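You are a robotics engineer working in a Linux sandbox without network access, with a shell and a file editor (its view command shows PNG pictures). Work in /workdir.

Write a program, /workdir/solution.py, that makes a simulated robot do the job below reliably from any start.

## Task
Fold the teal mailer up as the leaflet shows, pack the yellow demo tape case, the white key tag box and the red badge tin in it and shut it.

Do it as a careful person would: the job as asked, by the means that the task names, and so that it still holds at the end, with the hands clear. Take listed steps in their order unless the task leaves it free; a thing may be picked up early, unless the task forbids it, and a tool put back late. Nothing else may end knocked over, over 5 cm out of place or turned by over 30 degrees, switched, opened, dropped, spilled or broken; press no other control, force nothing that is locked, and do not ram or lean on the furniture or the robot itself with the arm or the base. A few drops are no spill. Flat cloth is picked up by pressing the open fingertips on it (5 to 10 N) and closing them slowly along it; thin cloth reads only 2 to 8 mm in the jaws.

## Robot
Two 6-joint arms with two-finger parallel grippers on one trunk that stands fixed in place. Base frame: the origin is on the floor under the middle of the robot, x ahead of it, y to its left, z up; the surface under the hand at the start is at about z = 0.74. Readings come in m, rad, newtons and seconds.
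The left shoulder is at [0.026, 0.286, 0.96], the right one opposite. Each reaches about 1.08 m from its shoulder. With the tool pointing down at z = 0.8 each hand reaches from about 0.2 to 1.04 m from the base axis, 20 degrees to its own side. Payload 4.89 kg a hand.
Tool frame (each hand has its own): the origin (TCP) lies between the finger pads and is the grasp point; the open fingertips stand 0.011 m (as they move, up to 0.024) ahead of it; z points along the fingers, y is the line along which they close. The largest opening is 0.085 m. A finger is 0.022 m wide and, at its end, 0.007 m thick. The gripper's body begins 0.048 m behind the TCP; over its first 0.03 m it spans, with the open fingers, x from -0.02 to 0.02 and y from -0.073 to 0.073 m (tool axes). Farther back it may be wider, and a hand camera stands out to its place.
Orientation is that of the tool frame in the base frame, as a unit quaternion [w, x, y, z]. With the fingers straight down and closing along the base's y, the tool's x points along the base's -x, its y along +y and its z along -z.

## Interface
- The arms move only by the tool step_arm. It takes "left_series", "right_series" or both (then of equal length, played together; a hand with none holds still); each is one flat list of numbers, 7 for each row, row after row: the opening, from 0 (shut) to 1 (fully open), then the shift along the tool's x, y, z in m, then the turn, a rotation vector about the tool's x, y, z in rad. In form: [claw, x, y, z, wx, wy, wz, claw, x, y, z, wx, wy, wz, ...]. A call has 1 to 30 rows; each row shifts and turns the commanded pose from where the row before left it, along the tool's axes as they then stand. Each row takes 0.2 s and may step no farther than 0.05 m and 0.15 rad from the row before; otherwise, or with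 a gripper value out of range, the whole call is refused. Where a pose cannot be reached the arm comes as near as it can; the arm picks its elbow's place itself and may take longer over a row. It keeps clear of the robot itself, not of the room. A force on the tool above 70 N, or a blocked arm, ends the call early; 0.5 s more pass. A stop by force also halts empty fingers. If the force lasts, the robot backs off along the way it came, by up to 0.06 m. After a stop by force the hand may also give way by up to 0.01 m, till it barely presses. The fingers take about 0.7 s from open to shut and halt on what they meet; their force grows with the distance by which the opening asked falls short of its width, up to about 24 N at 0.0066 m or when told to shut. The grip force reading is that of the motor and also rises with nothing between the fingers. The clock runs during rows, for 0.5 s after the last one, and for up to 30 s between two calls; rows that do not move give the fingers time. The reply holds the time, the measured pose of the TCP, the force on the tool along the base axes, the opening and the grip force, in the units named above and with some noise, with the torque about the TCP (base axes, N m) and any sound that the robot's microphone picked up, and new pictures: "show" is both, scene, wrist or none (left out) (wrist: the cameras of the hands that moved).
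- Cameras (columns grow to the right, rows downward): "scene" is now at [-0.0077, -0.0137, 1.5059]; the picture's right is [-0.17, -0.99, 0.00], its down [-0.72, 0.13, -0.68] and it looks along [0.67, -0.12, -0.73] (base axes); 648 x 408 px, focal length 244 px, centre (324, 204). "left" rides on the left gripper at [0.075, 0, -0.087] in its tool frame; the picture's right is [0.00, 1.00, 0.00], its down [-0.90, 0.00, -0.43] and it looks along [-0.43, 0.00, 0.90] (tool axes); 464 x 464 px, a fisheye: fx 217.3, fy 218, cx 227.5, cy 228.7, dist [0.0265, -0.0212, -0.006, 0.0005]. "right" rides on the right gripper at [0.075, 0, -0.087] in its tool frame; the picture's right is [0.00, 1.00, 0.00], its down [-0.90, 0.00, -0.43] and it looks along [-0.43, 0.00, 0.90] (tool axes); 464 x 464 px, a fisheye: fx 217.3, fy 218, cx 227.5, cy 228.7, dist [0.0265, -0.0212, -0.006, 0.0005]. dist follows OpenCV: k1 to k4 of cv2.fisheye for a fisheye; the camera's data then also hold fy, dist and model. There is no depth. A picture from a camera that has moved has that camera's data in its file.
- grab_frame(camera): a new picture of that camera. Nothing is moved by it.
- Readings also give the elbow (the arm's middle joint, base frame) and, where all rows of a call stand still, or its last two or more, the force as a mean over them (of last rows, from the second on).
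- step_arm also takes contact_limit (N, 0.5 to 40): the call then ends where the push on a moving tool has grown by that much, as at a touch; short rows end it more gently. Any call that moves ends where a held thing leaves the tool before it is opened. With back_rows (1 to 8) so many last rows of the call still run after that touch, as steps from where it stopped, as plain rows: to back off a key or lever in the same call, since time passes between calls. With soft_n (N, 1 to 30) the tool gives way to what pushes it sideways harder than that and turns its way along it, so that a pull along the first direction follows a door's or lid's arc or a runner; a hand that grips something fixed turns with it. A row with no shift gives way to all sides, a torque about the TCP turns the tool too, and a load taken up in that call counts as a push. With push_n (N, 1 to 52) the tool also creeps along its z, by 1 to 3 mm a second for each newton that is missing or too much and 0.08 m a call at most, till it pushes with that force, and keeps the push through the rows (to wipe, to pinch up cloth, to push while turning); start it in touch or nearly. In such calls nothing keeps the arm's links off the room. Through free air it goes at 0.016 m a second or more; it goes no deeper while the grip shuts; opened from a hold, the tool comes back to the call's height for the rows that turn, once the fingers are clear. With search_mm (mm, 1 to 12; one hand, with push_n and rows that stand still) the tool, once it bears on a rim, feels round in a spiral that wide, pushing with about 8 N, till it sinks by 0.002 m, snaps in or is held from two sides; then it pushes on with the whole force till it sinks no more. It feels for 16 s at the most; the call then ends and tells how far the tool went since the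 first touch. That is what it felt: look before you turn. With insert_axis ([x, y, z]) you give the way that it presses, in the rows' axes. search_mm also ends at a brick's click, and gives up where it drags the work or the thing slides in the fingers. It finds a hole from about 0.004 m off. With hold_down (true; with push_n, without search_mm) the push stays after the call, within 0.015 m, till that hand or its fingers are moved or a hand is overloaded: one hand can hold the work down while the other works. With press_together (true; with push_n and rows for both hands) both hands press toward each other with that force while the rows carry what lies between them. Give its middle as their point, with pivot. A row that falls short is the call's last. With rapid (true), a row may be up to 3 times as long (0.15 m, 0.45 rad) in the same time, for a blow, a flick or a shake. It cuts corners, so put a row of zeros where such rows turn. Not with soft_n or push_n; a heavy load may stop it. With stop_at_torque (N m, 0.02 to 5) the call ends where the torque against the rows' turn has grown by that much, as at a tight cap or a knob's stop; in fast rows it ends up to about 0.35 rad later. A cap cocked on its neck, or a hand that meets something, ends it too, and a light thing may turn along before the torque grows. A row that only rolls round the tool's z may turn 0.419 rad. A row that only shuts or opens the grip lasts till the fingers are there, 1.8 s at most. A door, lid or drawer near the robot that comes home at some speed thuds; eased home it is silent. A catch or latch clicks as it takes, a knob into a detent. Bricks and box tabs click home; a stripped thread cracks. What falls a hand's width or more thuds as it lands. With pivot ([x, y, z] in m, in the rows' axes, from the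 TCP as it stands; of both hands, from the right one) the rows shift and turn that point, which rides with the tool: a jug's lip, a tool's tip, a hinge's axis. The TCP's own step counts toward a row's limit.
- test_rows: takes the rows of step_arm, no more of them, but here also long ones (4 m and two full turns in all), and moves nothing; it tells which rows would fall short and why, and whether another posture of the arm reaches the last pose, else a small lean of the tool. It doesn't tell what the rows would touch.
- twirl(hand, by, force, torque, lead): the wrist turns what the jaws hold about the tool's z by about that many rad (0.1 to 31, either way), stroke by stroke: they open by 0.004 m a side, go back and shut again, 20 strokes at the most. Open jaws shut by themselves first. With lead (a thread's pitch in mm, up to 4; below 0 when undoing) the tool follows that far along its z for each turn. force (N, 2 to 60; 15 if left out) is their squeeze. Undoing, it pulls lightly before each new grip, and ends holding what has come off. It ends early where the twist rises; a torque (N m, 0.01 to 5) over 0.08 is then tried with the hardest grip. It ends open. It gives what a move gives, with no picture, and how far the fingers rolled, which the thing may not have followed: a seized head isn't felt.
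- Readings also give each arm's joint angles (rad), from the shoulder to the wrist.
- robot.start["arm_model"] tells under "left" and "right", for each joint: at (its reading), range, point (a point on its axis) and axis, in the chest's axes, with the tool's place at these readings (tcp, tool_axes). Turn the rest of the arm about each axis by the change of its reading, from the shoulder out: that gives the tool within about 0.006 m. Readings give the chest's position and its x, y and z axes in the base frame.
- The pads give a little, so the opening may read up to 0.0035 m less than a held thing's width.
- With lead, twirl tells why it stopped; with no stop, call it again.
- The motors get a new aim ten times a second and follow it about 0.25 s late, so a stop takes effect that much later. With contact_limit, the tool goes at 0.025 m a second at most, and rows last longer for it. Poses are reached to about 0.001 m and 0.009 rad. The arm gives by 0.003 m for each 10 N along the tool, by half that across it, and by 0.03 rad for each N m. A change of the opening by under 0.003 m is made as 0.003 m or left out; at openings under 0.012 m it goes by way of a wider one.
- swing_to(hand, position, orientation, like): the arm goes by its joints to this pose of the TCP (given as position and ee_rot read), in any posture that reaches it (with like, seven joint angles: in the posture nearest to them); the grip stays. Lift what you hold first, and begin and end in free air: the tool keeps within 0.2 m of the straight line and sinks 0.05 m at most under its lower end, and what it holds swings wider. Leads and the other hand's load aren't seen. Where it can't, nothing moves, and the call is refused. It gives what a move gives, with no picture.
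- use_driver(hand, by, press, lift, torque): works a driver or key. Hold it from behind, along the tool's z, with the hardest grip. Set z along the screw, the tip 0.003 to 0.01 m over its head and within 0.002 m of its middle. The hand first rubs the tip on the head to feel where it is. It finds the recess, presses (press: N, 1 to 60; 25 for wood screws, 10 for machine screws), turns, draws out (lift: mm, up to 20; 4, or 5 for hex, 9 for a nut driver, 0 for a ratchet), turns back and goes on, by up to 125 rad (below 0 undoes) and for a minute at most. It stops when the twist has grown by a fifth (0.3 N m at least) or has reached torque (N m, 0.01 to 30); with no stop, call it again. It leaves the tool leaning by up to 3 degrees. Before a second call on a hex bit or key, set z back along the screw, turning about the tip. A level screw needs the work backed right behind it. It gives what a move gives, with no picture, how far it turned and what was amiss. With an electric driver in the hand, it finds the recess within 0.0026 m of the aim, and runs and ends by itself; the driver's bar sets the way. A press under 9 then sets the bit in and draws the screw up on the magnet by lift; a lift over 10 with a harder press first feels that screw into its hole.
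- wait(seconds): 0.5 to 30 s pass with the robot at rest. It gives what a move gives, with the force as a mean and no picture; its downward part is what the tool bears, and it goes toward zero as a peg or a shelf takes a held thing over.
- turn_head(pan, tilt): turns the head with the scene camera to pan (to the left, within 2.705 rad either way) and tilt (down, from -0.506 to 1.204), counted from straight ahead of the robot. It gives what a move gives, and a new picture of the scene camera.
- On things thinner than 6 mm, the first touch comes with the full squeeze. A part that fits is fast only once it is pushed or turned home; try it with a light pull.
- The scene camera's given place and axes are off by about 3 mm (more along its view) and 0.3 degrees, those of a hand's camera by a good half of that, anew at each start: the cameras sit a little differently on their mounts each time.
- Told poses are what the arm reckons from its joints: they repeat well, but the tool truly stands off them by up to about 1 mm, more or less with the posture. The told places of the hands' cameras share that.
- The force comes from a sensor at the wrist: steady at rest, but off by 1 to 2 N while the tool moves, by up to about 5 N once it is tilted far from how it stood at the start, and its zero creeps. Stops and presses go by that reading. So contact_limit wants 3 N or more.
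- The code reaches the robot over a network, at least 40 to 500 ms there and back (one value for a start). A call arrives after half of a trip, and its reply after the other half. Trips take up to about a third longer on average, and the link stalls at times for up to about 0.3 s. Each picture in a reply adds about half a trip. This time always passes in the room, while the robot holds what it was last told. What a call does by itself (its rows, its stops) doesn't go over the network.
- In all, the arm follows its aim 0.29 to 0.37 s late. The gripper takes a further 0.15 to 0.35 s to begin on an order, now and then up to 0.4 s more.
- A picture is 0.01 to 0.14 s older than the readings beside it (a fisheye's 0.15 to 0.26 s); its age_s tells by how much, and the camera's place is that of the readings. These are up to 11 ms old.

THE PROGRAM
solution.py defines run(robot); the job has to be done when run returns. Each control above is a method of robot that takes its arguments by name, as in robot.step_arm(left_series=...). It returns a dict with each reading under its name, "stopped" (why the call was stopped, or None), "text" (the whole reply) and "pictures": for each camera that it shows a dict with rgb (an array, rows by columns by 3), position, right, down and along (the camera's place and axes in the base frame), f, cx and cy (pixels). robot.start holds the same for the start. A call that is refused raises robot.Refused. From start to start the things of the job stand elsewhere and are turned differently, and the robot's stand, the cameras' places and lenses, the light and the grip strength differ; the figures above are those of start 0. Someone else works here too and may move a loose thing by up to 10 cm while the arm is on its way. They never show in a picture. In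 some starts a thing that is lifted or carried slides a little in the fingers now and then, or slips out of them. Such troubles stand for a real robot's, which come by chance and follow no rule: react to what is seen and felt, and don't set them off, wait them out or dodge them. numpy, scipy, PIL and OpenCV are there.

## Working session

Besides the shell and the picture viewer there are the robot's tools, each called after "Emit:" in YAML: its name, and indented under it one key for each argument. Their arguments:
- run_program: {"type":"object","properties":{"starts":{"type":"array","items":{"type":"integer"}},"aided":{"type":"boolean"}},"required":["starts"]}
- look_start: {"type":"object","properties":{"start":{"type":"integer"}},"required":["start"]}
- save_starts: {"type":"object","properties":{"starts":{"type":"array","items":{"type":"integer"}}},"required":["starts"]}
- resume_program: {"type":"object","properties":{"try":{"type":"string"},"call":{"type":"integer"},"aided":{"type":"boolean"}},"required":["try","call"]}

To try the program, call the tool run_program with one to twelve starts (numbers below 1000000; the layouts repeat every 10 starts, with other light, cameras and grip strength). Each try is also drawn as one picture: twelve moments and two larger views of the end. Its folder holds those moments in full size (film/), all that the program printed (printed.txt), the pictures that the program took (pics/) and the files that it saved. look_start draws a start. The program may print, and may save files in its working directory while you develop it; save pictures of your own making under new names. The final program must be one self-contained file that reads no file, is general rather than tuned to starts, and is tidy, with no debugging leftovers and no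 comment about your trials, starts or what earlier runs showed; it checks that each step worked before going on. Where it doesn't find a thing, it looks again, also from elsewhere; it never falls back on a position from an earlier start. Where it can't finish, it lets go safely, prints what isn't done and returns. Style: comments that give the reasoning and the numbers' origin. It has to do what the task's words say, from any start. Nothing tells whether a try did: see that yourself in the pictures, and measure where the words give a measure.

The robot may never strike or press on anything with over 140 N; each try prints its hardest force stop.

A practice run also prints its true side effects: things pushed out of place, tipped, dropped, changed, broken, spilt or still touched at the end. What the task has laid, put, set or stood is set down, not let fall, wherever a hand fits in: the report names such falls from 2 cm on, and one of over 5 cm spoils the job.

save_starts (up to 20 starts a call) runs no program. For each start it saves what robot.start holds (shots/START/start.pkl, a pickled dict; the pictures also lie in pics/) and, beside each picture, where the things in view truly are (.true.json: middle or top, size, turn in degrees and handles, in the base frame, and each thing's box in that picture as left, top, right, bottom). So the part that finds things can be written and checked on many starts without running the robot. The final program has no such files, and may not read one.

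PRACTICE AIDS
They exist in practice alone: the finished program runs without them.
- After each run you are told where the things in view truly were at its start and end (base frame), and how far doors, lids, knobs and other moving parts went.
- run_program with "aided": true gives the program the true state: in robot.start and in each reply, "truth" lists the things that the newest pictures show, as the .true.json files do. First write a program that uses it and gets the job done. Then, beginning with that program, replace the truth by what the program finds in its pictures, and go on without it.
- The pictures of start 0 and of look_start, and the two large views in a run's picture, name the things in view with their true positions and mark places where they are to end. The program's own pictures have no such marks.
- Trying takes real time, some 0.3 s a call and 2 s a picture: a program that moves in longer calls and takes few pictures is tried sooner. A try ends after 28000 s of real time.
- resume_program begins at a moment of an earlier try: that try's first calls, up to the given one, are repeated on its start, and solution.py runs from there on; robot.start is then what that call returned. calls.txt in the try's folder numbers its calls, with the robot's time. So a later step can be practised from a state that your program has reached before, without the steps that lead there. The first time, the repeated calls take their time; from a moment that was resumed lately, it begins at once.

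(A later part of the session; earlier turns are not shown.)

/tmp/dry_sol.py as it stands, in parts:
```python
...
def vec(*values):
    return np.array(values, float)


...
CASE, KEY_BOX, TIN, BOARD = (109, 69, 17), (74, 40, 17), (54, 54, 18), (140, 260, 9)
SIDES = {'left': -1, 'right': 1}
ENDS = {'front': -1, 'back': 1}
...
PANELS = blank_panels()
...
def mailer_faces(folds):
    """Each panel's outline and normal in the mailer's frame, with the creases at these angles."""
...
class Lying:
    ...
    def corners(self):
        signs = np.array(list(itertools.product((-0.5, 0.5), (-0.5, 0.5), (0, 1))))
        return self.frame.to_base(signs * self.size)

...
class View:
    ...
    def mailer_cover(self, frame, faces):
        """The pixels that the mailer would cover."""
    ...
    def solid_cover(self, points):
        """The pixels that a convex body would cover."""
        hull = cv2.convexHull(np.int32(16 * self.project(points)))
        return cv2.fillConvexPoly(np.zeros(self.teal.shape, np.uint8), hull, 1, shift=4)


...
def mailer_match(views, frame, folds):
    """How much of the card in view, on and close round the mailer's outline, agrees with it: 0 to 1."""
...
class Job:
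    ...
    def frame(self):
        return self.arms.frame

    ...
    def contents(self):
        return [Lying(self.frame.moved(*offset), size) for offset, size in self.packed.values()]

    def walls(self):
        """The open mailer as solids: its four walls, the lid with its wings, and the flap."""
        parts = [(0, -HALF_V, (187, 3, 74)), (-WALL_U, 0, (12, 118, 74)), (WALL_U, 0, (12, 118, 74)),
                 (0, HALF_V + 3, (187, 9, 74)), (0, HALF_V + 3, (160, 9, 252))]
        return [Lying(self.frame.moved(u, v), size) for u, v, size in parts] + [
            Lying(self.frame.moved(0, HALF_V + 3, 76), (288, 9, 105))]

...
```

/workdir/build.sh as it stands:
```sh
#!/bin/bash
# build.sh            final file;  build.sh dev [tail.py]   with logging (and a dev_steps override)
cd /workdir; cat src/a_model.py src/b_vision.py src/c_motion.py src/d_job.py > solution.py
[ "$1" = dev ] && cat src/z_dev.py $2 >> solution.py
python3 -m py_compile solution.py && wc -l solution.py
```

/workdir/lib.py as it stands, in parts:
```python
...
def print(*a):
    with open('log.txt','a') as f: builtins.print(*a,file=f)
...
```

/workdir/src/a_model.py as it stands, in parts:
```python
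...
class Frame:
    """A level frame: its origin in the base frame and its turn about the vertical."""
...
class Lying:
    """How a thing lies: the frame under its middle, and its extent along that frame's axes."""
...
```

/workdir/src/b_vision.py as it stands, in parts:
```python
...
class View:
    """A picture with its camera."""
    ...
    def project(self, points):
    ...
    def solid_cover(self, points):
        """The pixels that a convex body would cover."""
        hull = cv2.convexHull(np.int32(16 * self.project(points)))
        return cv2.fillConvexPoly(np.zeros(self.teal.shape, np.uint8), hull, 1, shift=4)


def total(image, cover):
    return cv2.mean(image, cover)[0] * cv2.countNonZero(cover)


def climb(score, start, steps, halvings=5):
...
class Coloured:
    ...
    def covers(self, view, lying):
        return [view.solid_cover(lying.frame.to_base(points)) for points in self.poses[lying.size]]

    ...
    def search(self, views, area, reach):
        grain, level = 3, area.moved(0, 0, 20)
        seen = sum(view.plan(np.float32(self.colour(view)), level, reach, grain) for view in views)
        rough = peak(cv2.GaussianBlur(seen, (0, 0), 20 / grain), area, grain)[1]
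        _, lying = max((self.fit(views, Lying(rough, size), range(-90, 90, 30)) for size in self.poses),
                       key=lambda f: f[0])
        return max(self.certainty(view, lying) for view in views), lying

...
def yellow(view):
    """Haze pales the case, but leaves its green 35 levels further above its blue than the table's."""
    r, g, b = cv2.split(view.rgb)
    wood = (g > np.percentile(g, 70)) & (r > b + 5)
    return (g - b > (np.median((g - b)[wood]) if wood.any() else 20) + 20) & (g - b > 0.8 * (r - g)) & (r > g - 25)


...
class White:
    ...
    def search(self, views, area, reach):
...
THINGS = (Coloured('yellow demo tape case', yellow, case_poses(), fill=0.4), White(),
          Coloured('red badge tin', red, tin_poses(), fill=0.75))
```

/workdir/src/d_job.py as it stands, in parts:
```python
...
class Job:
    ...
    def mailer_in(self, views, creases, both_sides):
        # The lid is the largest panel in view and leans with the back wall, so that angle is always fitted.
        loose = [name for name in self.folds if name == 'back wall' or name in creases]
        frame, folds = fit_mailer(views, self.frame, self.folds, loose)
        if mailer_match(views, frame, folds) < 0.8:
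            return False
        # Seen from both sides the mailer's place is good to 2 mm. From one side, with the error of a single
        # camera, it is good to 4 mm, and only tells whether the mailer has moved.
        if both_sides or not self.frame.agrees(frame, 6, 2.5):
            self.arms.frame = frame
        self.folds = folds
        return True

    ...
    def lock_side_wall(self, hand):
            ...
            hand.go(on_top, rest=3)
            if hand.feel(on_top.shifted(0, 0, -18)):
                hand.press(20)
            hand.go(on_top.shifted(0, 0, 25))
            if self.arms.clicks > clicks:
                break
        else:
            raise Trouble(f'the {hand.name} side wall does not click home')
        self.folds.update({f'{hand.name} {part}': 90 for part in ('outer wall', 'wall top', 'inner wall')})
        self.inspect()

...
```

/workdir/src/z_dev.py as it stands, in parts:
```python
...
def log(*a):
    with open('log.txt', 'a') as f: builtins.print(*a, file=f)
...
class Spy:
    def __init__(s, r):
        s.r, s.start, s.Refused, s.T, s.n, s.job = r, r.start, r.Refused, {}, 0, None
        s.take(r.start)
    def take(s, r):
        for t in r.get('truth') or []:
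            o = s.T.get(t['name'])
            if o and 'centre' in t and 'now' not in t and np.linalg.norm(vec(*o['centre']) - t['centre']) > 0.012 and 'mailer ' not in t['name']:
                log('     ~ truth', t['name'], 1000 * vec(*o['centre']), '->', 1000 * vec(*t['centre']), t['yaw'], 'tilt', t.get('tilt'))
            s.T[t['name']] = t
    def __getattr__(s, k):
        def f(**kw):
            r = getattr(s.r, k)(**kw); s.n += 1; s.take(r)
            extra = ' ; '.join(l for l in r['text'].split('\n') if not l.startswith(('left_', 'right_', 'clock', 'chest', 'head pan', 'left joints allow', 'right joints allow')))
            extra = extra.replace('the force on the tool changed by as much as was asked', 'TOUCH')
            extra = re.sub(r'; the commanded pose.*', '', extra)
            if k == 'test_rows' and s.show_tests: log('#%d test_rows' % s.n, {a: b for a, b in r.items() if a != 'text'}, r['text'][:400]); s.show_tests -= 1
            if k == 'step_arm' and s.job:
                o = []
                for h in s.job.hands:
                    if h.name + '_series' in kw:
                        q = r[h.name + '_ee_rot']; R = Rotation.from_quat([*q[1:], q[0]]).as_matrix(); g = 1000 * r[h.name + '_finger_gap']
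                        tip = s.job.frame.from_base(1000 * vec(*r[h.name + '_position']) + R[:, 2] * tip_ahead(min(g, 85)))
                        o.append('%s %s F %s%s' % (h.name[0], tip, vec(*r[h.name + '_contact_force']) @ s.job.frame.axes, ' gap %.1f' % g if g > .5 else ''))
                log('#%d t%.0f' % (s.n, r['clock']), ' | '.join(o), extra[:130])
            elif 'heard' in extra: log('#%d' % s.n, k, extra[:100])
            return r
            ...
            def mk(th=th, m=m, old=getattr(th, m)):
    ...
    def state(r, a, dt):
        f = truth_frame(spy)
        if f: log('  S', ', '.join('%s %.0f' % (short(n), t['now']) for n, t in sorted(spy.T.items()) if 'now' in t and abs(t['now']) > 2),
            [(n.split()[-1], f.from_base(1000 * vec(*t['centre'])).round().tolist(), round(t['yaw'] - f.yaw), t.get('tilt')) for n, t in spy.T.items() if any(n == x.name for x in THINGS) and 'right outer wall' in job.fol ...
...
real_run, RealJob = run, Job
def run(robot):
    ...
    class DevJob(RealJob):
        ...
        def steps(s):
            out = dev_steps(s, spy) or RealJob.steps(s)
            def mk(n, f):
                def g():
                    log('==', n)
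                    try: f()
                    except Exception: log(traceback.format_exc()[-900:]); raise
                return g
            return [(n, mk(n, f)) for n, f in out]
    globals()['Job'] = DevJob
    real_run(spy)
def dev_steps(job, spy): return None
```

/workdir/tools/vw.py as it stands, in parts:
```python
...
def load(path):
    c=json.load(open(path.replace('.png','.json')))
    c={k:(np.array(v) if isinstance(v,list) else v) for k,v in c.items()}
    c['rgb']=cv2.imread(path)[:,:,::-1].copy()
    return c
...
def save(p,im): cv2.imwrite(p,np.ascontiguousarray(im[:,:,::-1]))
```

Emit:
run_program:
  starts: [2]
  aided: true

```text
start 2: the program ran to its end; ended at 600 s after 335 calls; force stops 0; side effects: none; picture: runs/042_start2/film.png
truly, at the start (base frame, m): teal mailer middle [0.652, -0.195, 0.741], turned -114.0 degrees; yellow demo tape case middle [0.74, 0.125, 0.783], turned -90.0 degrees; teal mailer inside top [0.655, -0.197, 0.743], turned -114.0 degrees; white key tag box middle [0.556, 0.08, 0.757], turned 178.0 degrees; red badge tin middle [0.66, 0.125, 0.758], turned -90.0 degrees; teal mailer right back ear middle [0.689, -0.34, 0.741], turned to 0.0 degrees (shut 90.0, open 0.0); teal mailer right outer wall middle [0.599, -0.313, 0.741], turned to -0.0 degrees (shut 90.0, open 0.0); teal mailer right wall top middle [0.583, -0.348, 0.741], turned to 0.0 degrees (shut 90.0, open 0.0); teal mailer right inner wall middle [0.567, -0.383, 0.741], turned to 0.0 degrees (shut 90.0, open 0.0); teal mailer back wall middle [0.738, -0.234, 0.741], turned to -0.0 degrees (shut 90.0, open 0.0); teal mailer right lid wing middle [0.778, -0.371, 0.741], turned to 0.0 degrees (shut 90.0, open 0.0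); teal mailer right front ear middle [0.519, -0.263, 0.741], turned to -0.0 degrees (shut 90.0, open 0.0); order board middle [0.65, 0.125, 0.744], turned -90.0 degrees; teal mailer lid middle [0.823, -0.272, 0.741], turned to -0.0 degrees (shut 90.0, open 0.0); teal mailer front wall middle [0.566, -0.157, 0.741], turned to 0.0 degrees (shut 90.0, open 0.0); teal mailer left back ear middle [0.784, -0.127, 0.741], turned to 0.0 degrees (shut 90.0, open 0.0)
truly, at the end (base frame, m): teal mailer middle [0.689, -0.2, 0.741], turned -91.0 degrees; yellow demo tape case middle [0.667, -0.2, 0.777], turned -91.0 degrees; teal mailer inside top [0.693, -0.2, 0.743], turned -91.0 degrees; white key tag box middle [0.709, -0.202, 0.751], turned -91.0 degrees; red badge tin middle [0.719, -0.2, 0.769], turned -90.0 degrees; teal mailer tuck flap middle [0.753, -0.201, 0.959], turned to -0.5 degrees (shut 90.0, open 0.0); teal mailer right lid wing middle [0.749, -0.309, 0.87], turned to 0.2 degrees (shut 90.0, open 0.0); teal mailer right wall top middle [0.688, -0.29, 0.813], turned to 89.3 degrees (shut 90.0, open 0.0); teal mailer lid middle [0.751, -0.201, 0.87], turned to -0.8 degrees (shut 90.0, open 0.0); teal mailer right inner wall middle [0.688, -0.286, 0.778], turned to 90.1 degrees (shut 90.0, open 0.0); teal mailer right outer wall middle [0.688, -0.294, 0.777], turned to 89.6 degrees (shut 90.0, open 0.0); teal mailer front wall middle [0.63, -0.199, 0.777], turned to 90.2 degrees (shut 90.0, open 0.0); teal mailer back wall middle [0.749, -0.201, 0.777], turned to 89.2 degrees (shut 90.0, open 0.0); teal mailer left wall top middle [0.69, -0.11, 0.812], turned to 91.9 degrees (shut 90.0, open 0.0); teal mailer left lid wing middle [0.751, -0.092, 0.87],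 turned to 1.3 degrees (shut 90.0, open 0.0); teal mailer left inner wall middle [0.69, -0.114, 0.777], turned to 87.6 degrees (shut 90.0, open 0.0)
truly, parts that move: teal mailer right back ear turns from 90 (shut) to 0 (open) degrees: 0 at the start, -38.9 to 145.6 on the way, 89.5 at the end; teal mailer right outer wall turns from 90 (shut) to 0 (open) degrees: -0 at the start, -0 to 90.3 on the way, 89.6 at the end; teal mailer right wall top turns from 90 (shut) to 0 (open) degrees: 0 at the start, -1.2 to 99.5 on the way, 89.3 at the end; teal mailer right inner wall turns from 90 (shut) to 0 (open) degrees: 0 at the start, 0 to 110.2 on the way, 90.1 at the end; teal mailer back wall turns from 90 (shut) to 0 (open) degrees: -0 at the start, -0.8 to 151.1 on the way, 89.2 at the end; teal mailer right lid wing turns from 90 (shut) to 0 (open) degrees: 0 at the start, 0 to 0.2 on the way, 0.2 at the end; teal mailer right front ear turns from 90 (shut) to 0 (open) degrees: -0 at the start, -30.2 to 146.5 on the way, 89.5 at the end; teal mailer lid turns from 90 (shut) to 0 (open) degrees: -0 at the start, -4.7 to 7.6 on the way, -0.8 at the end
Could not fold the wings and the flap of the lid: the mailer is not where or as it should be.
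Not done: fold the wings and the flap of the lid; shut the lid
```

```bash
cd /workdir && grep -E "V #|==|S |heard|~" runs/042_start2/log.txt | cut -c1-210 | tail -62; python3 tools/sheet.py 042 @-6:
```

```text
  V #133 mailer True match 0.95 seen err [ 0.2  0.8 -0.   0.4] used [ 1.2  0.3 -0.   0. ] Bwall 90/88.4 0.2s
#143 t330 l [-90.    0.   19.2] F [-0.8  0.  -0.6] gap 12.1 heard: click, click
  V #155 mailer True match 0.95 seen err [-1.8  1.3 -0.   0.4] used [ 1.2  0.3 -0.   0. ] Bwall 90/88.1 0.2s
  S Bwall 88, Fwall 90, LBear 90, LFear 90, Lin 87, Lout 90, Ltop 92, RBear 85, RFear 86 []
  V #162 mailer True match 0.96 seen err [ 1.7  2.8 -0.   0. ] used [ 1.7  2.8 -0.   0. ] Bwall 90/88.1 0.2s
  V #169 mailer True match 0.96 seen err [ 0.7  2.8 -0.   0.2] used [ 1.7 -0.2 -0.   0. ] Bwall 90/88.2 0.2s
#184 t403 r [88.3 -0.1 74.9] F [-0.5  1.1  0.5] heard: click, click ; stopped in row 9 (right hand): TOUCH
  V #191 mailer True match 0.95 seen err [ 1.7  5.8 -0.  -0.4] used [ 1.7  5.8 -0.  -0.4] Bwall 92/89.3 0.1s
  S Bwall 89, Fwall 90, LBear 90, LFear 90, Lin 88, Lout 90, Ltop 92, RBear 90, RFear 90, Rin 89, Rout 90, Rtop 90 [('case', [-354.0, 265.0, 43.0], 0, 0), ('box', [-309.0, 81.0, 17.0], 268, 0), ('tin', [-354.0,
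     ~ truth teal mailer [ 475. -229.  742.] -> [ 680. -199.  742.] -90.0 tilt 0
  V #199 mailer True match 0.96 seen err [ 1.5  4.5 -0.   0. ] used [ 1.5  4.5 -0.   0. ] Bwall 92/89.3 0.1s
== pack the yellow demo tape case
  V #206 search yellow demo tape case 0.86 err [22.1 -2.8 -8.5 24. ] (109, 17, 69) tilt 0 0.4s
  V #209 mailer True match 0.95 seen err [ 0.5  6.5 -0.  -0.9] used [ 1.5  4.5 -0.   0. ] Bwall 92/89.3 0.1s
  V #213 refine yellow demo tape case 0.82 err [21.7 -0.1  0.5 24. ] (109, 17, 69) tilt 0 0.0s
  V #225 search yellow demo tape case 0.95 err [ 4.7  1.4  0.5 -2. ] (109, 17, 69) tilt 0 0.3s
  V #228 mailer True match 0.95 seen err [ 1.5  6.5 -0.  -0.8] used [ 1.5  4.5 -0.   0. ] Bwall 92/89.3 0.1s
  V #232 refine yellow demo tape case 0.99 err [ 2.6 -1.5  0.5  1.5] (109, 17, 69) tilt 0 0.1s
     ~ truth yellow demo tape case [742. 125. 784.] -> [742. 125. 824.] -88.0 tilt 0
     ~ truth yellow demo tape case [742. 125. 824.] -> [669. 125. 875.] -90.0 tilt 0
  V #241 mailer True match 0.95 seen err [ 0.5  6.5 -0.  -0.9] used [ 1.5  4.5 -0.   0. ] Bwall 92/89.3 0.1s
     ~ truth yellow demo tape case [669. 125. 875.] -> [ 657. -199.  875.] -90.0 tilt 0
  V #245 mailer True match 0.91 seen err [ 0.5  6.  -0.  -0.8] used [ 1.5  4.5 -0.   0. ] Bwall 92/89.3 0.1s
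     ~ truth yellow demo tape case [ 657. -199.  875.] -> [ 657. -199.  863.] -90.0 tilt 0
     ~ truth yellow demo tape case [ 657. -199.  863.] -> [ 658. -199.  790.] -90.0 tilt 0
     ~ truth yellow demo tape case [ 658. -199.  790.] -> [ 658. -199.  778.] -90.0 tilt 0
  S Bwall 89, Fwall 90, LBear 90, LFear 90, Lin 88, Lout 90, Ltop 92, RBear 90, RFear 90, Rin 89, Rout 90, Rtop 90 [('case', [-0.0, -22.0, 37.0], 0, 0), ('box', [-279.0, -124.0, 17.0], 268, 0), ('tin', [-324.0,
== pack the white key tag box
  V #257 search white key tag box 1.15 err [-0.5 -1.3  0.5 -2. ] (74, 40, 17) tilt 0 1.9s
  V #260 mailer True match 0.90 seen err [ 1.   6.  -0.  -0.6] used [ 1.5  4.5 -0.   0. ] Bwall 92/89.3 0.1s
  V #264 refine white key tag box 1.06 err [ 1.5 -0.9  0.5  1. ] (74, 40, 17) tilt 0 0.2s
     ~ truth white key tag box [557.  80. 758.] -> [556.  81. 798.] 179.0 tilt 0
     ~ truth white key tag box [556.  81. 798.] -> [667.  80. 849.] -90.0 tilt 0
  V #273 mailer True match 0.90 seen err [ 0.5  5.5 -0.  -0.4] used [ 1.5  4.5 -0.   0. ] Bwall 92/89.3 0.1s
     ~ truth white key tag box [667.  80. 850.] -> [ 677. -200.  850.] -90.0 tilt 1
  V #277 mailer True match 0.88 seen err [ 0.5  6.  -0.  -0.8] used [ 1.5  4.5 -0.   0. ] Bwall 92/89.3 0.1s
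     ~ truth white key tag box [ 678. -200.  850.] -> [ 701. -200.  838.] -90.0 tilt 1
     ~ truth white key tag box [ 701. -200.  838.] -> [ 705. -201.  764.] -90.0 tilt 0
     ~ truth white key tag box [ 705. -201.  764.] -> [ 705. -201.  752.] -90.0 tilt 0
  S Bwall 89, Fwall 90, LBear 90, LFear 90, Lin 88, Lout 90, Ltop 92, RBear 90, RFear 90, Rin 89, Rout 90, Rtop 90 [('case', [1.0, -22.0, 37.0], 0, 0), ('box', [2.0, 20.0, 11.0], -1, 0), ('tin', [-324.0, -26.0,
== pack the red badge tin
  V #289 search red badge tin 0.97 err [-1.9 -5.3 -9.  -0. ] (54, 54, 18) tilt 0 0.1s
  V #292 mailer True match 0.85 seen err [-0.   9.  -0.  -0.6] used [-0.   9.  -0.  -0.6] Bwall 91/89.3 0.1s
  V #296 refine red badge tin 0.99 err [-0.7  0.6  0.  -0. ] (54, 54, 18) tilt 0 0.0s
     ~ truth red badge tin [660. 127. 758.] -> [661. 127. 798.] -90.0 tilt 0
     ~ truth red badge tin [661. 127. 798.] -> [684. 126. 849.] -90.0 tilt 0
  V #305 mailer True match 0.85 seen err [ 1.   8.  -0.  -0.8] used [-0.   9.  -0.  -0.6] Bwall 90/89.3 0.1s
     ~ truth red badge tin [684. 126. 849.] -> [ 691. -198.  850.] -90.0 tilt 0
  V #309 mailer True match 0.82 seen err [ 0.5  8.  -0.  -1.3] used [-0.   9.  -0.  -0.6] Bwall 90/89.3 0.1s
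     ~ truth red badge tin [ 691. -198.  850.] -> [ 714. -198.  838.] -90.0 tilt 0
     ~ truth red badge tin [ 714. -198.  838.] -> [ 718. -198.  782.] -90.0 tilt 0
     ~ truth red badge tin [ 718. -198.  782.] -> [ 718. -199.  769.] -90.0 tilt 0
  S Bwall 89, Fwall 90, LBear 90, LFear 90, Lin 88, Lout 90, Ltop 92, RBear 90, RFear 90, Rin 89, Rout 90, Rtop 90 [('case', [-0.0, -22.0, 37.0], 0, 0), ('box', [2.0, 19.0, 11.0], -1, 0), ('tin', [-1.0, 30.0, 2
== fold the wings and the flap of the lid
  V #319 mailer True match 0.82 seen err [ 2.5  6.  -0.  -0.8] used [ 2.5  6.  -0.  -0.8] Bwall 90/89.0 0.1s
  V #326 mailer False match 0.65 seen err [-0.   6.  -0.   0.8] used [ 1.5  6.  -0.  -0.8] Bwall 90/89.2 0.1s
  V #330 mailer False match 0.58 seen err [ 0.4  6.  -0.   1.8] used [ 1.4  6.  -0.   0.2] Bwall 90/89.2 0.1s
         ~^^
                                 ~~~^^^^^^^^^
    ~~~~~~~~~~~~~~~~~~~^^^^^^^^
    ~~~~~~~~~~~~~~^^^^^^^^^^^^^^^^^^^^^^^^^^^^^^^^^^^^^^^^^^^^^^^^^^^^^^^^^^^^^^^^^^^^^^^^^^^^^^^^^^^^^^^^^^
    ~~~~~~~~~~~~^^
```

View /workdir/pics/s.png

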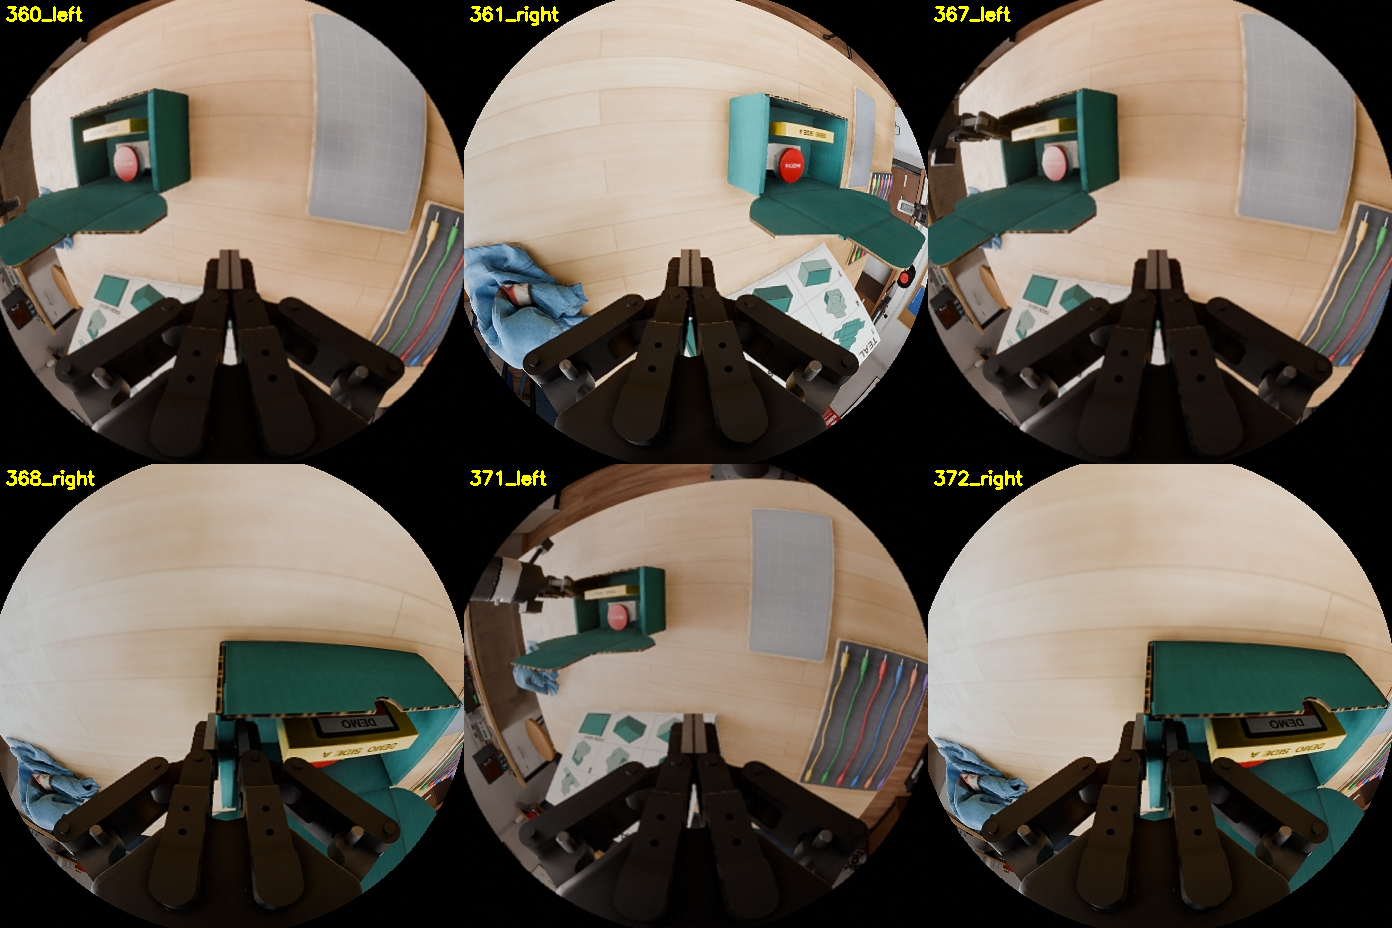

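```bash
cd /workdir && sed -n '/== pack the yellow/,/== pack the white/p' runs/042_start2/log.txt | cut -c1-150 | head -24; ls runs/042_start2/pics/*.png | sed 's/.*\///' | tr '\n' ' ' | cut -c500-; python3 tools/sheet.py 042 23 24
```

```text
== pack the yellow demo tape case
#200 t426 l [-212.    64.1  219.8] F [-0.6 -0.8 -0.6] 
#201 t429 l [-475.   -56.1  279.8] F [-1.  -0.1  0. ] gap 84.9 
#204 t431 l [-474.7   73.5  279.8] F [-1.   0.2 -0.3] gap 84.9 
  V #206 search yellow demo tape case 0.86 err [22.1 -2.8 -8.5 24. ] (109, 17, 69) tilt 0 0.4s
#207 t434 r [214.7  59.7 159.3] F [ 0.1 -0.1 -0.1] 
  V #209 mailer True match 0.95 seen err [ 0.5  6.5 -0.  -0.9] used [ 1.5  4.5 -0.   0. ] Bwall 92/89.3 0.1s
#211 t438 l [-340.3   70.3  125.9] F [ 0.1 -0.  -0.3] gap 41.2 
  V #213 refine yellow demo tape case 0.82 err [21.7 -0.1  0.5 24. ] (109, 17, 69) tilt 0 0.0s
#215 t441 l [-330.4   75.2   91.2] F [-0.6  0.3 -0.1] gap 41.2 
#216 t442 l [-327.9   76.4   80.5] F [-0.1 -0.7  0.7] gap 41.2 stopped in row 4 (left hand): TOUCH
#217 t443 l [-328.8   76.5   83.5] F [-0.4  0.3 -0.4] gap 41.2 
#218 t444 l [-348.4   67.4  159.9] F [ 0.   0.2 -1. ] gap 41.2 
#219 t446 l [-348.7   67.1  219.7] F [-0.2  0.  -0.9] gap 41.2 
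#220 t448 l [-325.8  -53.3  289.3] F [-0.7  0.3 -0.5] gap 85.3 
#223 t451 l [-325.7   76.5  289. ] F [-0.3 -0.2 -0.7] gap 85.3 
  V #225 search yellow demo tape case 0.95 err [ 4.7  1.4  0.5 -2. ] (109, 17, 69) tilt 0 0.3s
#226 t453 r [214.6  59.6 159.2] F [1.  0.1 0.1] 
  V #228 mailer True match 0.95 seen err [ 1.5  6.5 -0.  -0.8] used [ 1.5  4.5 -0.   0. ] Bwall 92/89.3 0.1s
#230 t458 l [-347.    60.7  125.5] F [-0.1 -0.5 -0.2] gap 41.2 
  V #232 refine yellow demo tape case 0.99 err [ 2.6 -1.5  0.5  1.5] (109, 17, 69) tilt 0 0.1s
#234 t461 l [-333.8   57.4   91.8] F [-0.4 -0.3 -0.3] gap 41.2 
#235 t463 l [-324.6   57.6   58.1] F [-0.  -0.3 -0.1] gap 41.2 
#236 t465 l [-324.    57.8   58. ] F [-0.6 -0.2  0.1] gap 16.7 
 225_left.png 226_right.png 234_left.png 235_right.png 239_left.png 242_left.png 245_right.png 249_left.png 259_left.png 262_left.png 265_right.png 269_left.png 279_right.png 283_right.png 293_left.png 296_left.png 299_right.png 303_left.png 313_right.png 317_right.png 326_left.png 329_left.png 332_right.png 337_left.png 346_right.png 350_right.png 360_left.png 361_right.png 367_left.png 368_right.png 371_left.png 372_right.png 
```

View /workdir/pics/s.png

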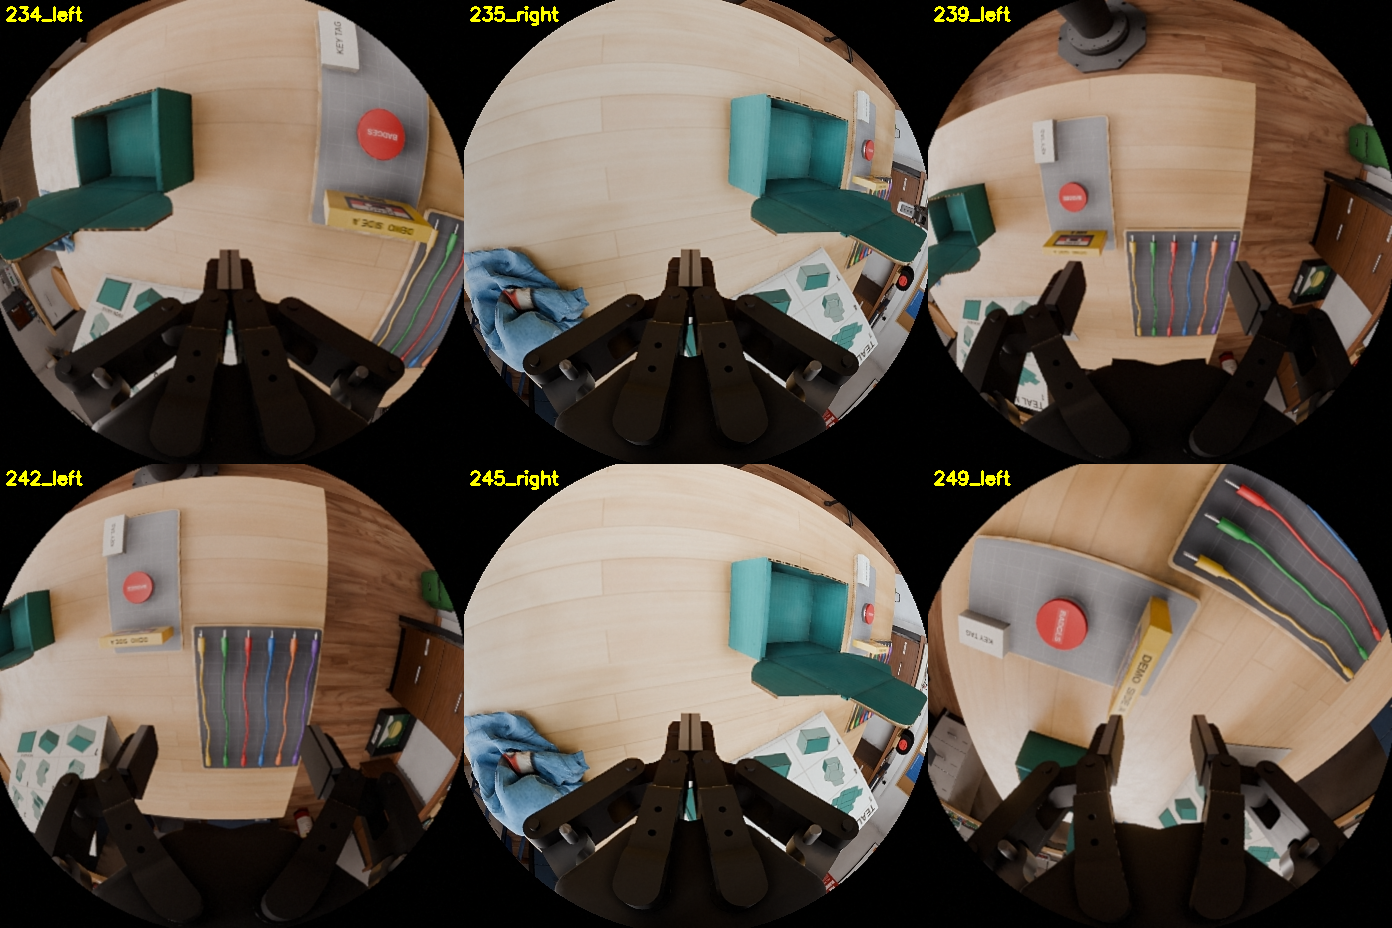

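```bash
cd /workdir && cat > tools/dv.py <<'EOF'
import sys,glob,re,json; sys.path.insert(0,'/workdir/tools')
exec(open('/workdir/src/a_model.py').read()+open('/workdir/src/b_vision.py').read())
from vw import load,save
np.set_printoptions(precision=1,suppress=True,linewidth=200)
def V(run,n):
    f=sorted(glob.glob(f'/workdir/runs/{run}*/pics/{n:03d}_*.png'))[-1]; return View(load(f))
def outline(im,cover,col):
    cv2.drawContours(im,cv2.findContours(np.uint8(cover),cv2.RETR_LIST,1)[0],-1,col,1)
def crop(v,im,P,r=70,k=3):
    c=np.int32(v.project(np.array(P,float))); im=np.pad(im,((300,300),(300,300),(0,0)))
    c=np.clip(c,-200,660)
    return cv2.resize(im[c[1]+300-r:c[1]+300+r,c[0]+300-r:c[0]+300+r],None,fx=k,fy=k,interpolation=cv2.INTER_NEAREST)
def grid(T,n,p='/workdir/pics/s.png'):
    T=list(T)
    while len(T)%n: T.append(T[0]*0)
    save(p,np.vstack([np.hstack(T[i:i+n]) for i in range(0,len(T),n)]))
EOF
cat > t7.py <<'EOF'
exec(open('tools/dv.py').read())
vs=[V('042',n) for n in (239,242,249)]
th=THINGS[0]; true=Lying(Frame(740,125,749,-90),(109,17,69))
q,l=th.search(vs[:2],Frame(*vs[1].place[:2]+(75,0),740,-90),(170,170)); print(q,l.frame.origin,l.frame.yaw)
T=[];U=[]
for v in vs:
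    im=v.rgb.clip(0,255).astype(np.uint8); outline(im,th.covers(v,true)[0],(0,0,255)); outline(im,th.covers(v,l)[0],(255,0,255)); T.append(crop(v,im,(740,125,780)))
    U.append(crop(v,np.dstack([np.uint8(yellow(v))*255]*3),(740,125,780)))
grid(T+U,3)
EOF
python3 t7.py
```

```text
0.9759036144578314 [747.  117.7 740. ] -88.5
```

View /workdir/pics/s.png

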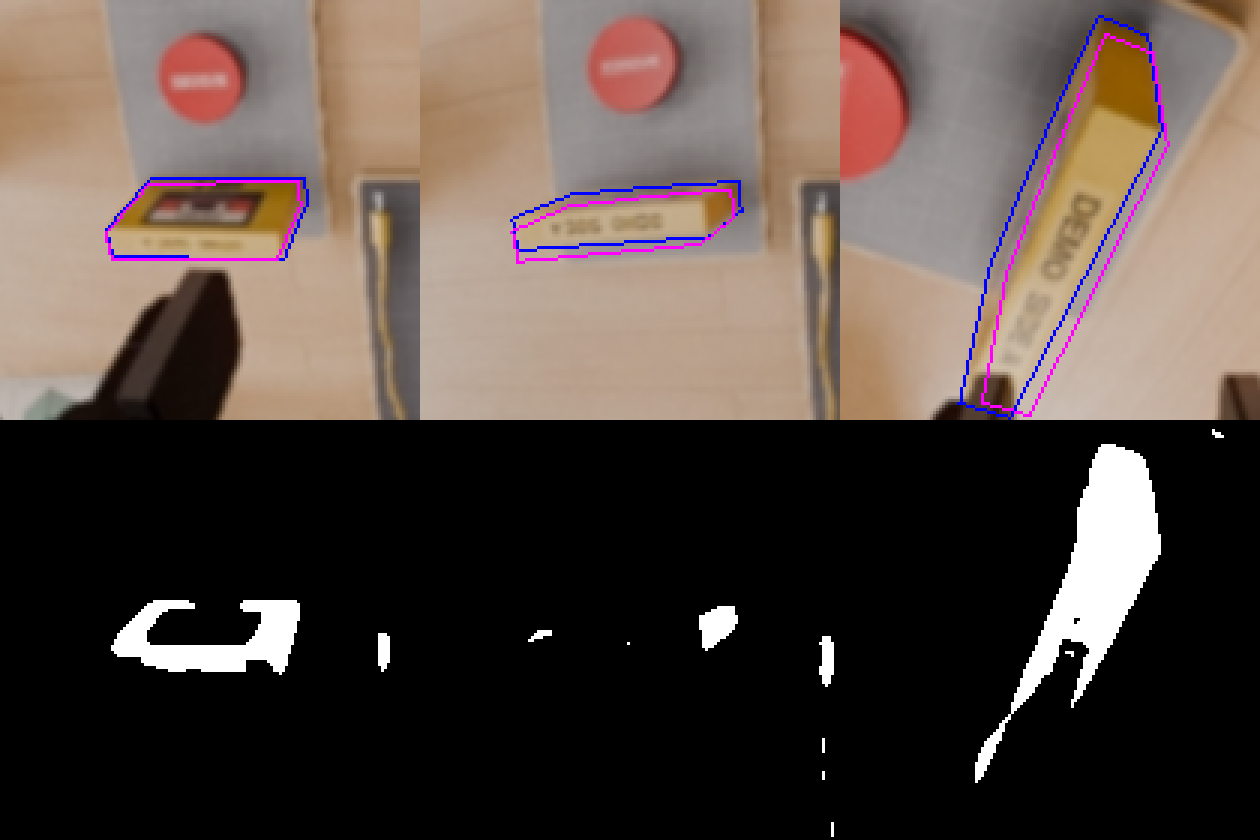

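```bash
cd /workdir && cat > tools/ed.py <<'EOF'
A,B,C,D,Z=('/workdir/src/%s.py'%n for n in ('a_model','b_vision','c_motion','d_job','z_dev'))
def sub(path, old, new):
    s=open(path).read(); assert s.count(old)==1, (s.count(old), old); open(path,'w').write(s.replace(old,new))
def between(path, a, b, new):
    s=open(path).read(); assert s.count(a)==1,(s.count(a),a); i=s.index(a); j=s.index(b,i) if b else len(s); open(path,'w').write(s[:i]+new+s[j:])
EOF
python3 - <<'EOF'
exec(open('/workdir/tools/ed.py').read())
sub(B,'''        return cv2.fillConvexPoly(np.zeros(self.teal.shape, np.uint8), hull, 1, shift=4)
''','''        return cv2.fillConvexPoly(np.zeros(self.teal.shape, np.uint8), hull, 1, shift=4)

    def disregard(self, lying):
        """Lets the pixels of this thing, with 8 mm round it, count neither for the card nor against it."""
        hidden = self.solid_cover(Lying(lying.frame, vec(*lying.size) + (16, 16, 8)).corners()) & (self.teal < 0)
        self.known, self.teal = self.known * (1 - hidden), self.teal * (1 - hidden)
''')
sub(D,'''        loose = [name for name in self.folds if name == 'back wall' or name in creases]
''','''        loose = [name for name in self.folds if name == 'back wall' or name in creases]
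        for view, lying in itertools.product(views, self.contents()):
            view.disregard(lying)
''')
sub(D,'''        self.folds.update({f'{hand.name} {part}': 90 for part in ('outer wall', 'wall top', 'inner wall')})
''','''        # The locked wall clamps the ears, and they square up the end walls.
        self.folds.update({f'{hand.name} {part}': 90 for part in ('outer wall', 'wall top', 'inner wall')})
        self.folds.update({f'{end} wall': 90 for end in ENDS})
''')
between(Z,"            def mk(n, f):","def dev_steps",'''            def mk(n, f):
                def g():
                    log('==', n); dump(s, spy, n)
                    try: f()
                    except Exception as e: log('EXC', repr(e), [(t.name, t.lineno) for t in traceback.extract_tb(e.__traceback__)]); raise
                return g
            return [(n, mk(n, f)) for n, f in out]
    globals()['Job'] = DevJob
    real_run(spy)
def plain(x):
    if isinstance(x, Frame): return 'Frame(%r,%r,%r,%r)' % (*map(float, x.origin), float(x.yaw))
    if isinstance(x, Lying): return 'Lying(%s,%s)' % (plain(x.frame), plain(x.size))
    if isinstance(x, np.ndarray): return 'np.array(%r)' % x.tolist()
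    if isinstance(x, dict): return '{%s}' % ','.join('%s:%s' % (plain(k), plain(v)) for k, v in x.items())
    if isinstance(x, (tuple, list)): return '(%s)' % ''.join(plain(v) + ',' for v in x)
    if isinstance(x, np.generic): return repr(x.item())
    if any(x is t for t in THINGS): return 'THINGS[%d]' % THINGS.index(x)
    return repr(x)
def dump(job, spy, name):
    st = {'job': {k: v for k, v in vars(job).items() if k not in ('arms', 'hands', 'left', 'right') and not callable(v)}, 'frame': job.frame,
          'hands': [{k: v for k, v in vars(h).items() if k != 'arms'} for h in job.hands]}
    with open('state.txt', 'a') as f: f.write('%d|%s|%s\\n' % (spy.n, name, plain(st)))
def restore(job, spy, n, name, st):
    vars(job).update(st['job']); job.arms.frame = st['frame']; spy.n = n
    for h, d in zip(job.hands, st['hands']): vars(h).update(d)
    steps = RealJob.steps(job)
    return steps[[x[0] for x in steps].index(name):]
''')
sub(Z,"        s.take(r.start)\n","""        s.take(r.start)
        if 'arm_model' not in s.start: s.start = {**s.start, 'arm_model': {h: {'point': [[0, 0, 0]]} for h in SIDES}}
""")
sub(Z,"            if k == 'test_rows' and","""            if k == 'grab_frame':
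                import json
                with open('truth.txt', 'a') as f: f.write(json.dumps({'n': s.n, 'pos': [float(x) for x in r['pictures'][kw['camera']]['position']], 'T': s.T}) + '\\n')
            if k == 'test_rows' and""")
EOF
cat > resume.sh <<'EOF'
#!/bin/bash
# resume.sh RUN 'step words' : builds a dev solution that goes on from that step; prints the call number
cd /workdir; L=$(grep "^[0-9]*|[^|]*$2" runs/$1*/state.txt | tail -1); IFS='|' read n name st <<< "$L"
echo "def dev_steps(job, spy): return restore(job, spy, $n, '$name', $st)" > /tmp/tail.py; [ -n "$3" ] && cat $3 >> /tmp/tail.py
./build.sh dev /tmp/tail.py; echo call $n
EOF
chmod +x resume.sh; grep -n -B2 -A3 "== fold the wings" runs/042_start2/log.txt | cut -c1-150; grep "survey" runs/042_start2/log.txt
```

```text
274-#314 t576 l [ -0.9   8.5 119.6] F [-0.7 -0.2 -0.8] gap 62.9 
275-  S Bwall 89, Fwall 90, LBear 90, LFear 90, Lin 88, Lout 90, Ltop 92, RBear 90, RFear 90, Rin 89, Rout 90, Rtop 90 [('case', [-0.0, -22.0, 37.0], 
276:== fold the wings and the flap of the lid
277-#315 t578 l [-215.8   61.1  188.6] F [ 0.  -0.7 -0.3] 
278-#316 t578 l [-216.2   61.1  158.8] F [ 0.  -0.3 -0.4] | r [214.3  59.4 159.6] F [ 0.4  0.1 -0.3] 
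279-  V #319 mailer True match 0.82 seen err [ 2.5  6.  -0.  -0.8] used [ 2.5  6.  -0.  -0.8] Bwall 90/89.0 0.1s
  V survey edge [454.3  -0.2 740. ] -90.0 board [655.6 137.3 740. ] -80 true [650. 125. 744.] work [ 492.3 -228.2  740. ]
```

```bash
cd /workdir && cat > /tmp/tail.py <<'EOF'
def dev_steps(job, spy):
    folds = {n: 90 for n in PANELS if 'wall' in n or 'ear' in n}
    job.arms.frame = Frame(690.5, -201, 740, -91); job.folds = folds; spy.n = 319
    job.packed = {THINGS[0]: (vec(0, -25, 2.8, -90), (17, 109, 69)), THINGS[1]: (vec(0, 20, 2.8, 0), KEY_BOX), THINGS[2]: (vec(0, 28, 19.8, 0), TIN)}
    for h in job.hands: h.gap = 0
    return RealJob.steps(job)[-2:]
EOF
./build.sh dev /tmp/tail.py
```

```text
1580 solution.py
```

Emit:
resume_program:
  try: "runs/042_start2"
  call: 319
  aided: true

```text
start 2: the program ran to its end; ended at 603 s after 21 calls; force stops 0; side effects: none; picture: runs/043_start2/film.png
truly, at the start (base frame, m): teal mailer middle [0.652, -0.195, 0.741], turned -114.0 degrees; yellow demo tape case middle [0.74, 0.125, 0.783], turned -90.0 degrees; teal mailer inside top [0.655, -0.197, 0.743], turned -114.0 degrees; white key tag box middle [0.556, 0.08, 0.757], turned 178.0 degrees; red badge tin middle [0.66, 0.125, 0.758], turned -90.0 degrees; teal mailer right back ear middle [0.689, -0.34, 0.741], turned to 0.0 degrees (shut 90.0, open 0.0); teal mailer right outer wall middle [0.599, -0.313, 0.741], turned to -0.0 degrees (shut 90.0, open 0.0); teal mailer right wall top middle [0.583, -0.348, 0.741], turned to 0.0 degrees (shut 90.0, open 0.0); teal mailer right inner wall middle [0.567, -0.383, 0.741], turned to 0.0 degrees (shut 90.0, open 0.0); teal mailer back wall middle [0.738, -0.234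, 0.741], turned to -0.0 degrees (shut 90.0, open 0.0); teal mailer right lid wing middle [0.778, -0.371, 0.741], turned to 0.0 degrees (shut 90.0, open 0.0); teal mailer right front ear middle [0.519, -0.263, 0.741], turned to -0.0 degrees (shut 90.0, open 0.0); order board middle [0.65, 0.125, 0.744], turned -90.0 degrees; teal mailer lid middle [0.823, -0.272, 0.741], turned to -0.0 degrees (shut 90.0, open 0.0); teal mailer front wall middle [0.566, -0.157, 0.741], turned to 0.0 degrees (shut 90.0, open 0.0); teal mailer left back ear middle [0.784, -0.127, 0.741], turned to 0.0 degrees (shut 90.0, open 0.0)
truly, at the end (base frame, m): teal mailer middle [0.688, -0.2, 0.741], turned -90.0 degrees; yellow demo tape case middle [0.666, -0.201, 0.777], turned -90.0 degrees; teal mailer inside top [0.692, -0.2, 0.743], turned -90.0 degrees; white key tag box middle [0.708, -0.202, 0.751], turned -91.0 degrees; red badge tin middle [0.719, -0.2, 0.769], turned -90.0 degrees; teal mailer tuck flap middle [0.752, -0.2, 0.959], turned to -0.5 degrees (shut 90.0, open 0.0); teal mailer right lid wing middle [0.749, -0.309, 0.87], turned to 0.2 degrees (shut 90.0, open 0.0); teal mailer right wall top middle [0.688, -0.29, 0.813], turned to 89.2 degrees (shut 90.0, open 0.0); teal mailer lid middle [0.75, -0.2, 0.87], turned to -0.7 degrees (shut 90.0, open 0.0); teal mailer right inner wall middle [0.688, -0.286, 0.778], turned to 90.3 degrees (shut 90.0, open 0.0); teal mailer right outer wall middle [0.688, -0.293, 0.777], turned to 89.6 degrees (shut 90.0, open 0.0); teal mailer front wall middle [0.63, -0.2, 0.777], turned to 90.2 degrees (shut 90.0, open 0.0); teal mailer back wall middle [0.748, -0.2, 0.777], turned to 89.3 degrees (shut 90.0, open 0.0); teal mailer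 left wall top middle [0.689, -0.11, 0.812], turned to 91.9 degrees (shut 90.0, open 0.0); teal mailer left lid wing middle [0.75, -0.092, 0.87], turned to 1.3 degrees (shut 90.0, open 0.0); teal mailer left inner wall middle [0.689, -0.114, 0.777], turned to 87.6 degrees (shut 90.0, open 0.0)
truly, parts that move: teal mailer right back ear turns from 90 (shut) to 0 (open) degrees: 0 at the start, -38.9 to 145.6 on the way, 89.5 at the end; teal mailer right outer wall turns from 90 (shut) to 0 (open) degrees: -0 at the start, -0 to 90.3 on the way, 89.6 at the end; teal mailer right wall top turns from 90 (shut) to 0 (open) degrees: 0 at the start, -1.2 to 99.5 on the way, 89.2 at the end; teal mailer right inner wall turns from 90 (shut) to 0 (open) degrees: 0 at the start, 0 to 110.2 on the way, 90.3 at the end; teal mailer back wall turns from 90 (shut) to 0 (open) degrees: -0 at the start, -0.8 to 151.1 on the way, 89.3 at the end; teal mailer right lid wing turns from 90 (shut) to 0 (open) degrees: 0 at the start, 0 to 0.2 on the way, 0.2 at the end; teal mailer right front ear turns from 90 (shut) to 0 (open) degrees: -0 at the start, -30.2 to 146.5 on the way, 89.5 at the end; teal mailer lid turns from 90 (shut) to 0 (open) degrees: -0 at the start, -4.7 to 7.6 on the way, -0.7 at the end
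Could not fold the wings and the flap of the lid: the mailer is not where or as it should be.
Not done: fold the wings and the flap of the lid; shut the lid
```

```bash
cd /workdir && grep -E "V #|EXC" runs/043_start2/log.txt | cut -c1-200; cat > t7.py <<'EOF'
exec(open('tools/dv.py').read())
folds = {n: 90 for n in PANELS if 'wall' in n or 'ear' in n}
fr=Frame(688.5,-200,740,-90)
T=[];U=[]
for n in (360,367,368):
    v=V('042',n); im=v.rgb.clip(0,255).astype(np.uint8); outline(im,v.mailer_cover(fr,mailer_faces(folds)),(255,0,0)); T.append(im)
    U.append(np.dstack([np.uint8(127+127*v.teal)]*3))
    print(mailer_match([v],fr,folds), [v.rgb[p].round() for p in ((210,330),(200,100),(130,175))])
grid(T+U,3)
EOF
python3 t7.py
```

```text
  V #324 mailer True match 0.95 seen err [ 1.   4.   0.  -0.2] used [ 1.   4.   0.  -0.2] Bwall 90/None 0.1s
  V #331 mailer False match 0.70 seen err [1.5 5.5 0.  0.7] used [ 0.   5.   0.  -0.2] Bwall 90/89.2 0.2s
  V #335 mailer False match 0.66 seen err [0.  5.5 0.  0.9] used [ 0.   5.   0.  -0.2] Bwall 90/89.2 0.1s
EXC Trouble('the mailer is not where or as it should be') [('g', 1550), ('new', 1502), ('fold_lid_panels', 1335), ('take_side_wall', 1024), ('take_wall', 1009), ('inspect', 823)]
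0.7678981093267938 [array([154., 149., 150.], dtype=float32), array([40., 75., 67.], dtype=float32), array([22., 53., 39.], dtype=float32)]
0.7439313883145723 [array([155., 151., 152.], dtype=float32), array([40., 74., 67.], dtype=float32), array([20., 53., 40.], dtype=float32)]
0.5761105242675265 [array([27., 73., 60.], dtype=float32), array([188., 179., 169.], dtype=float32), array([187., 173., 157.], dtype=float32)]
```

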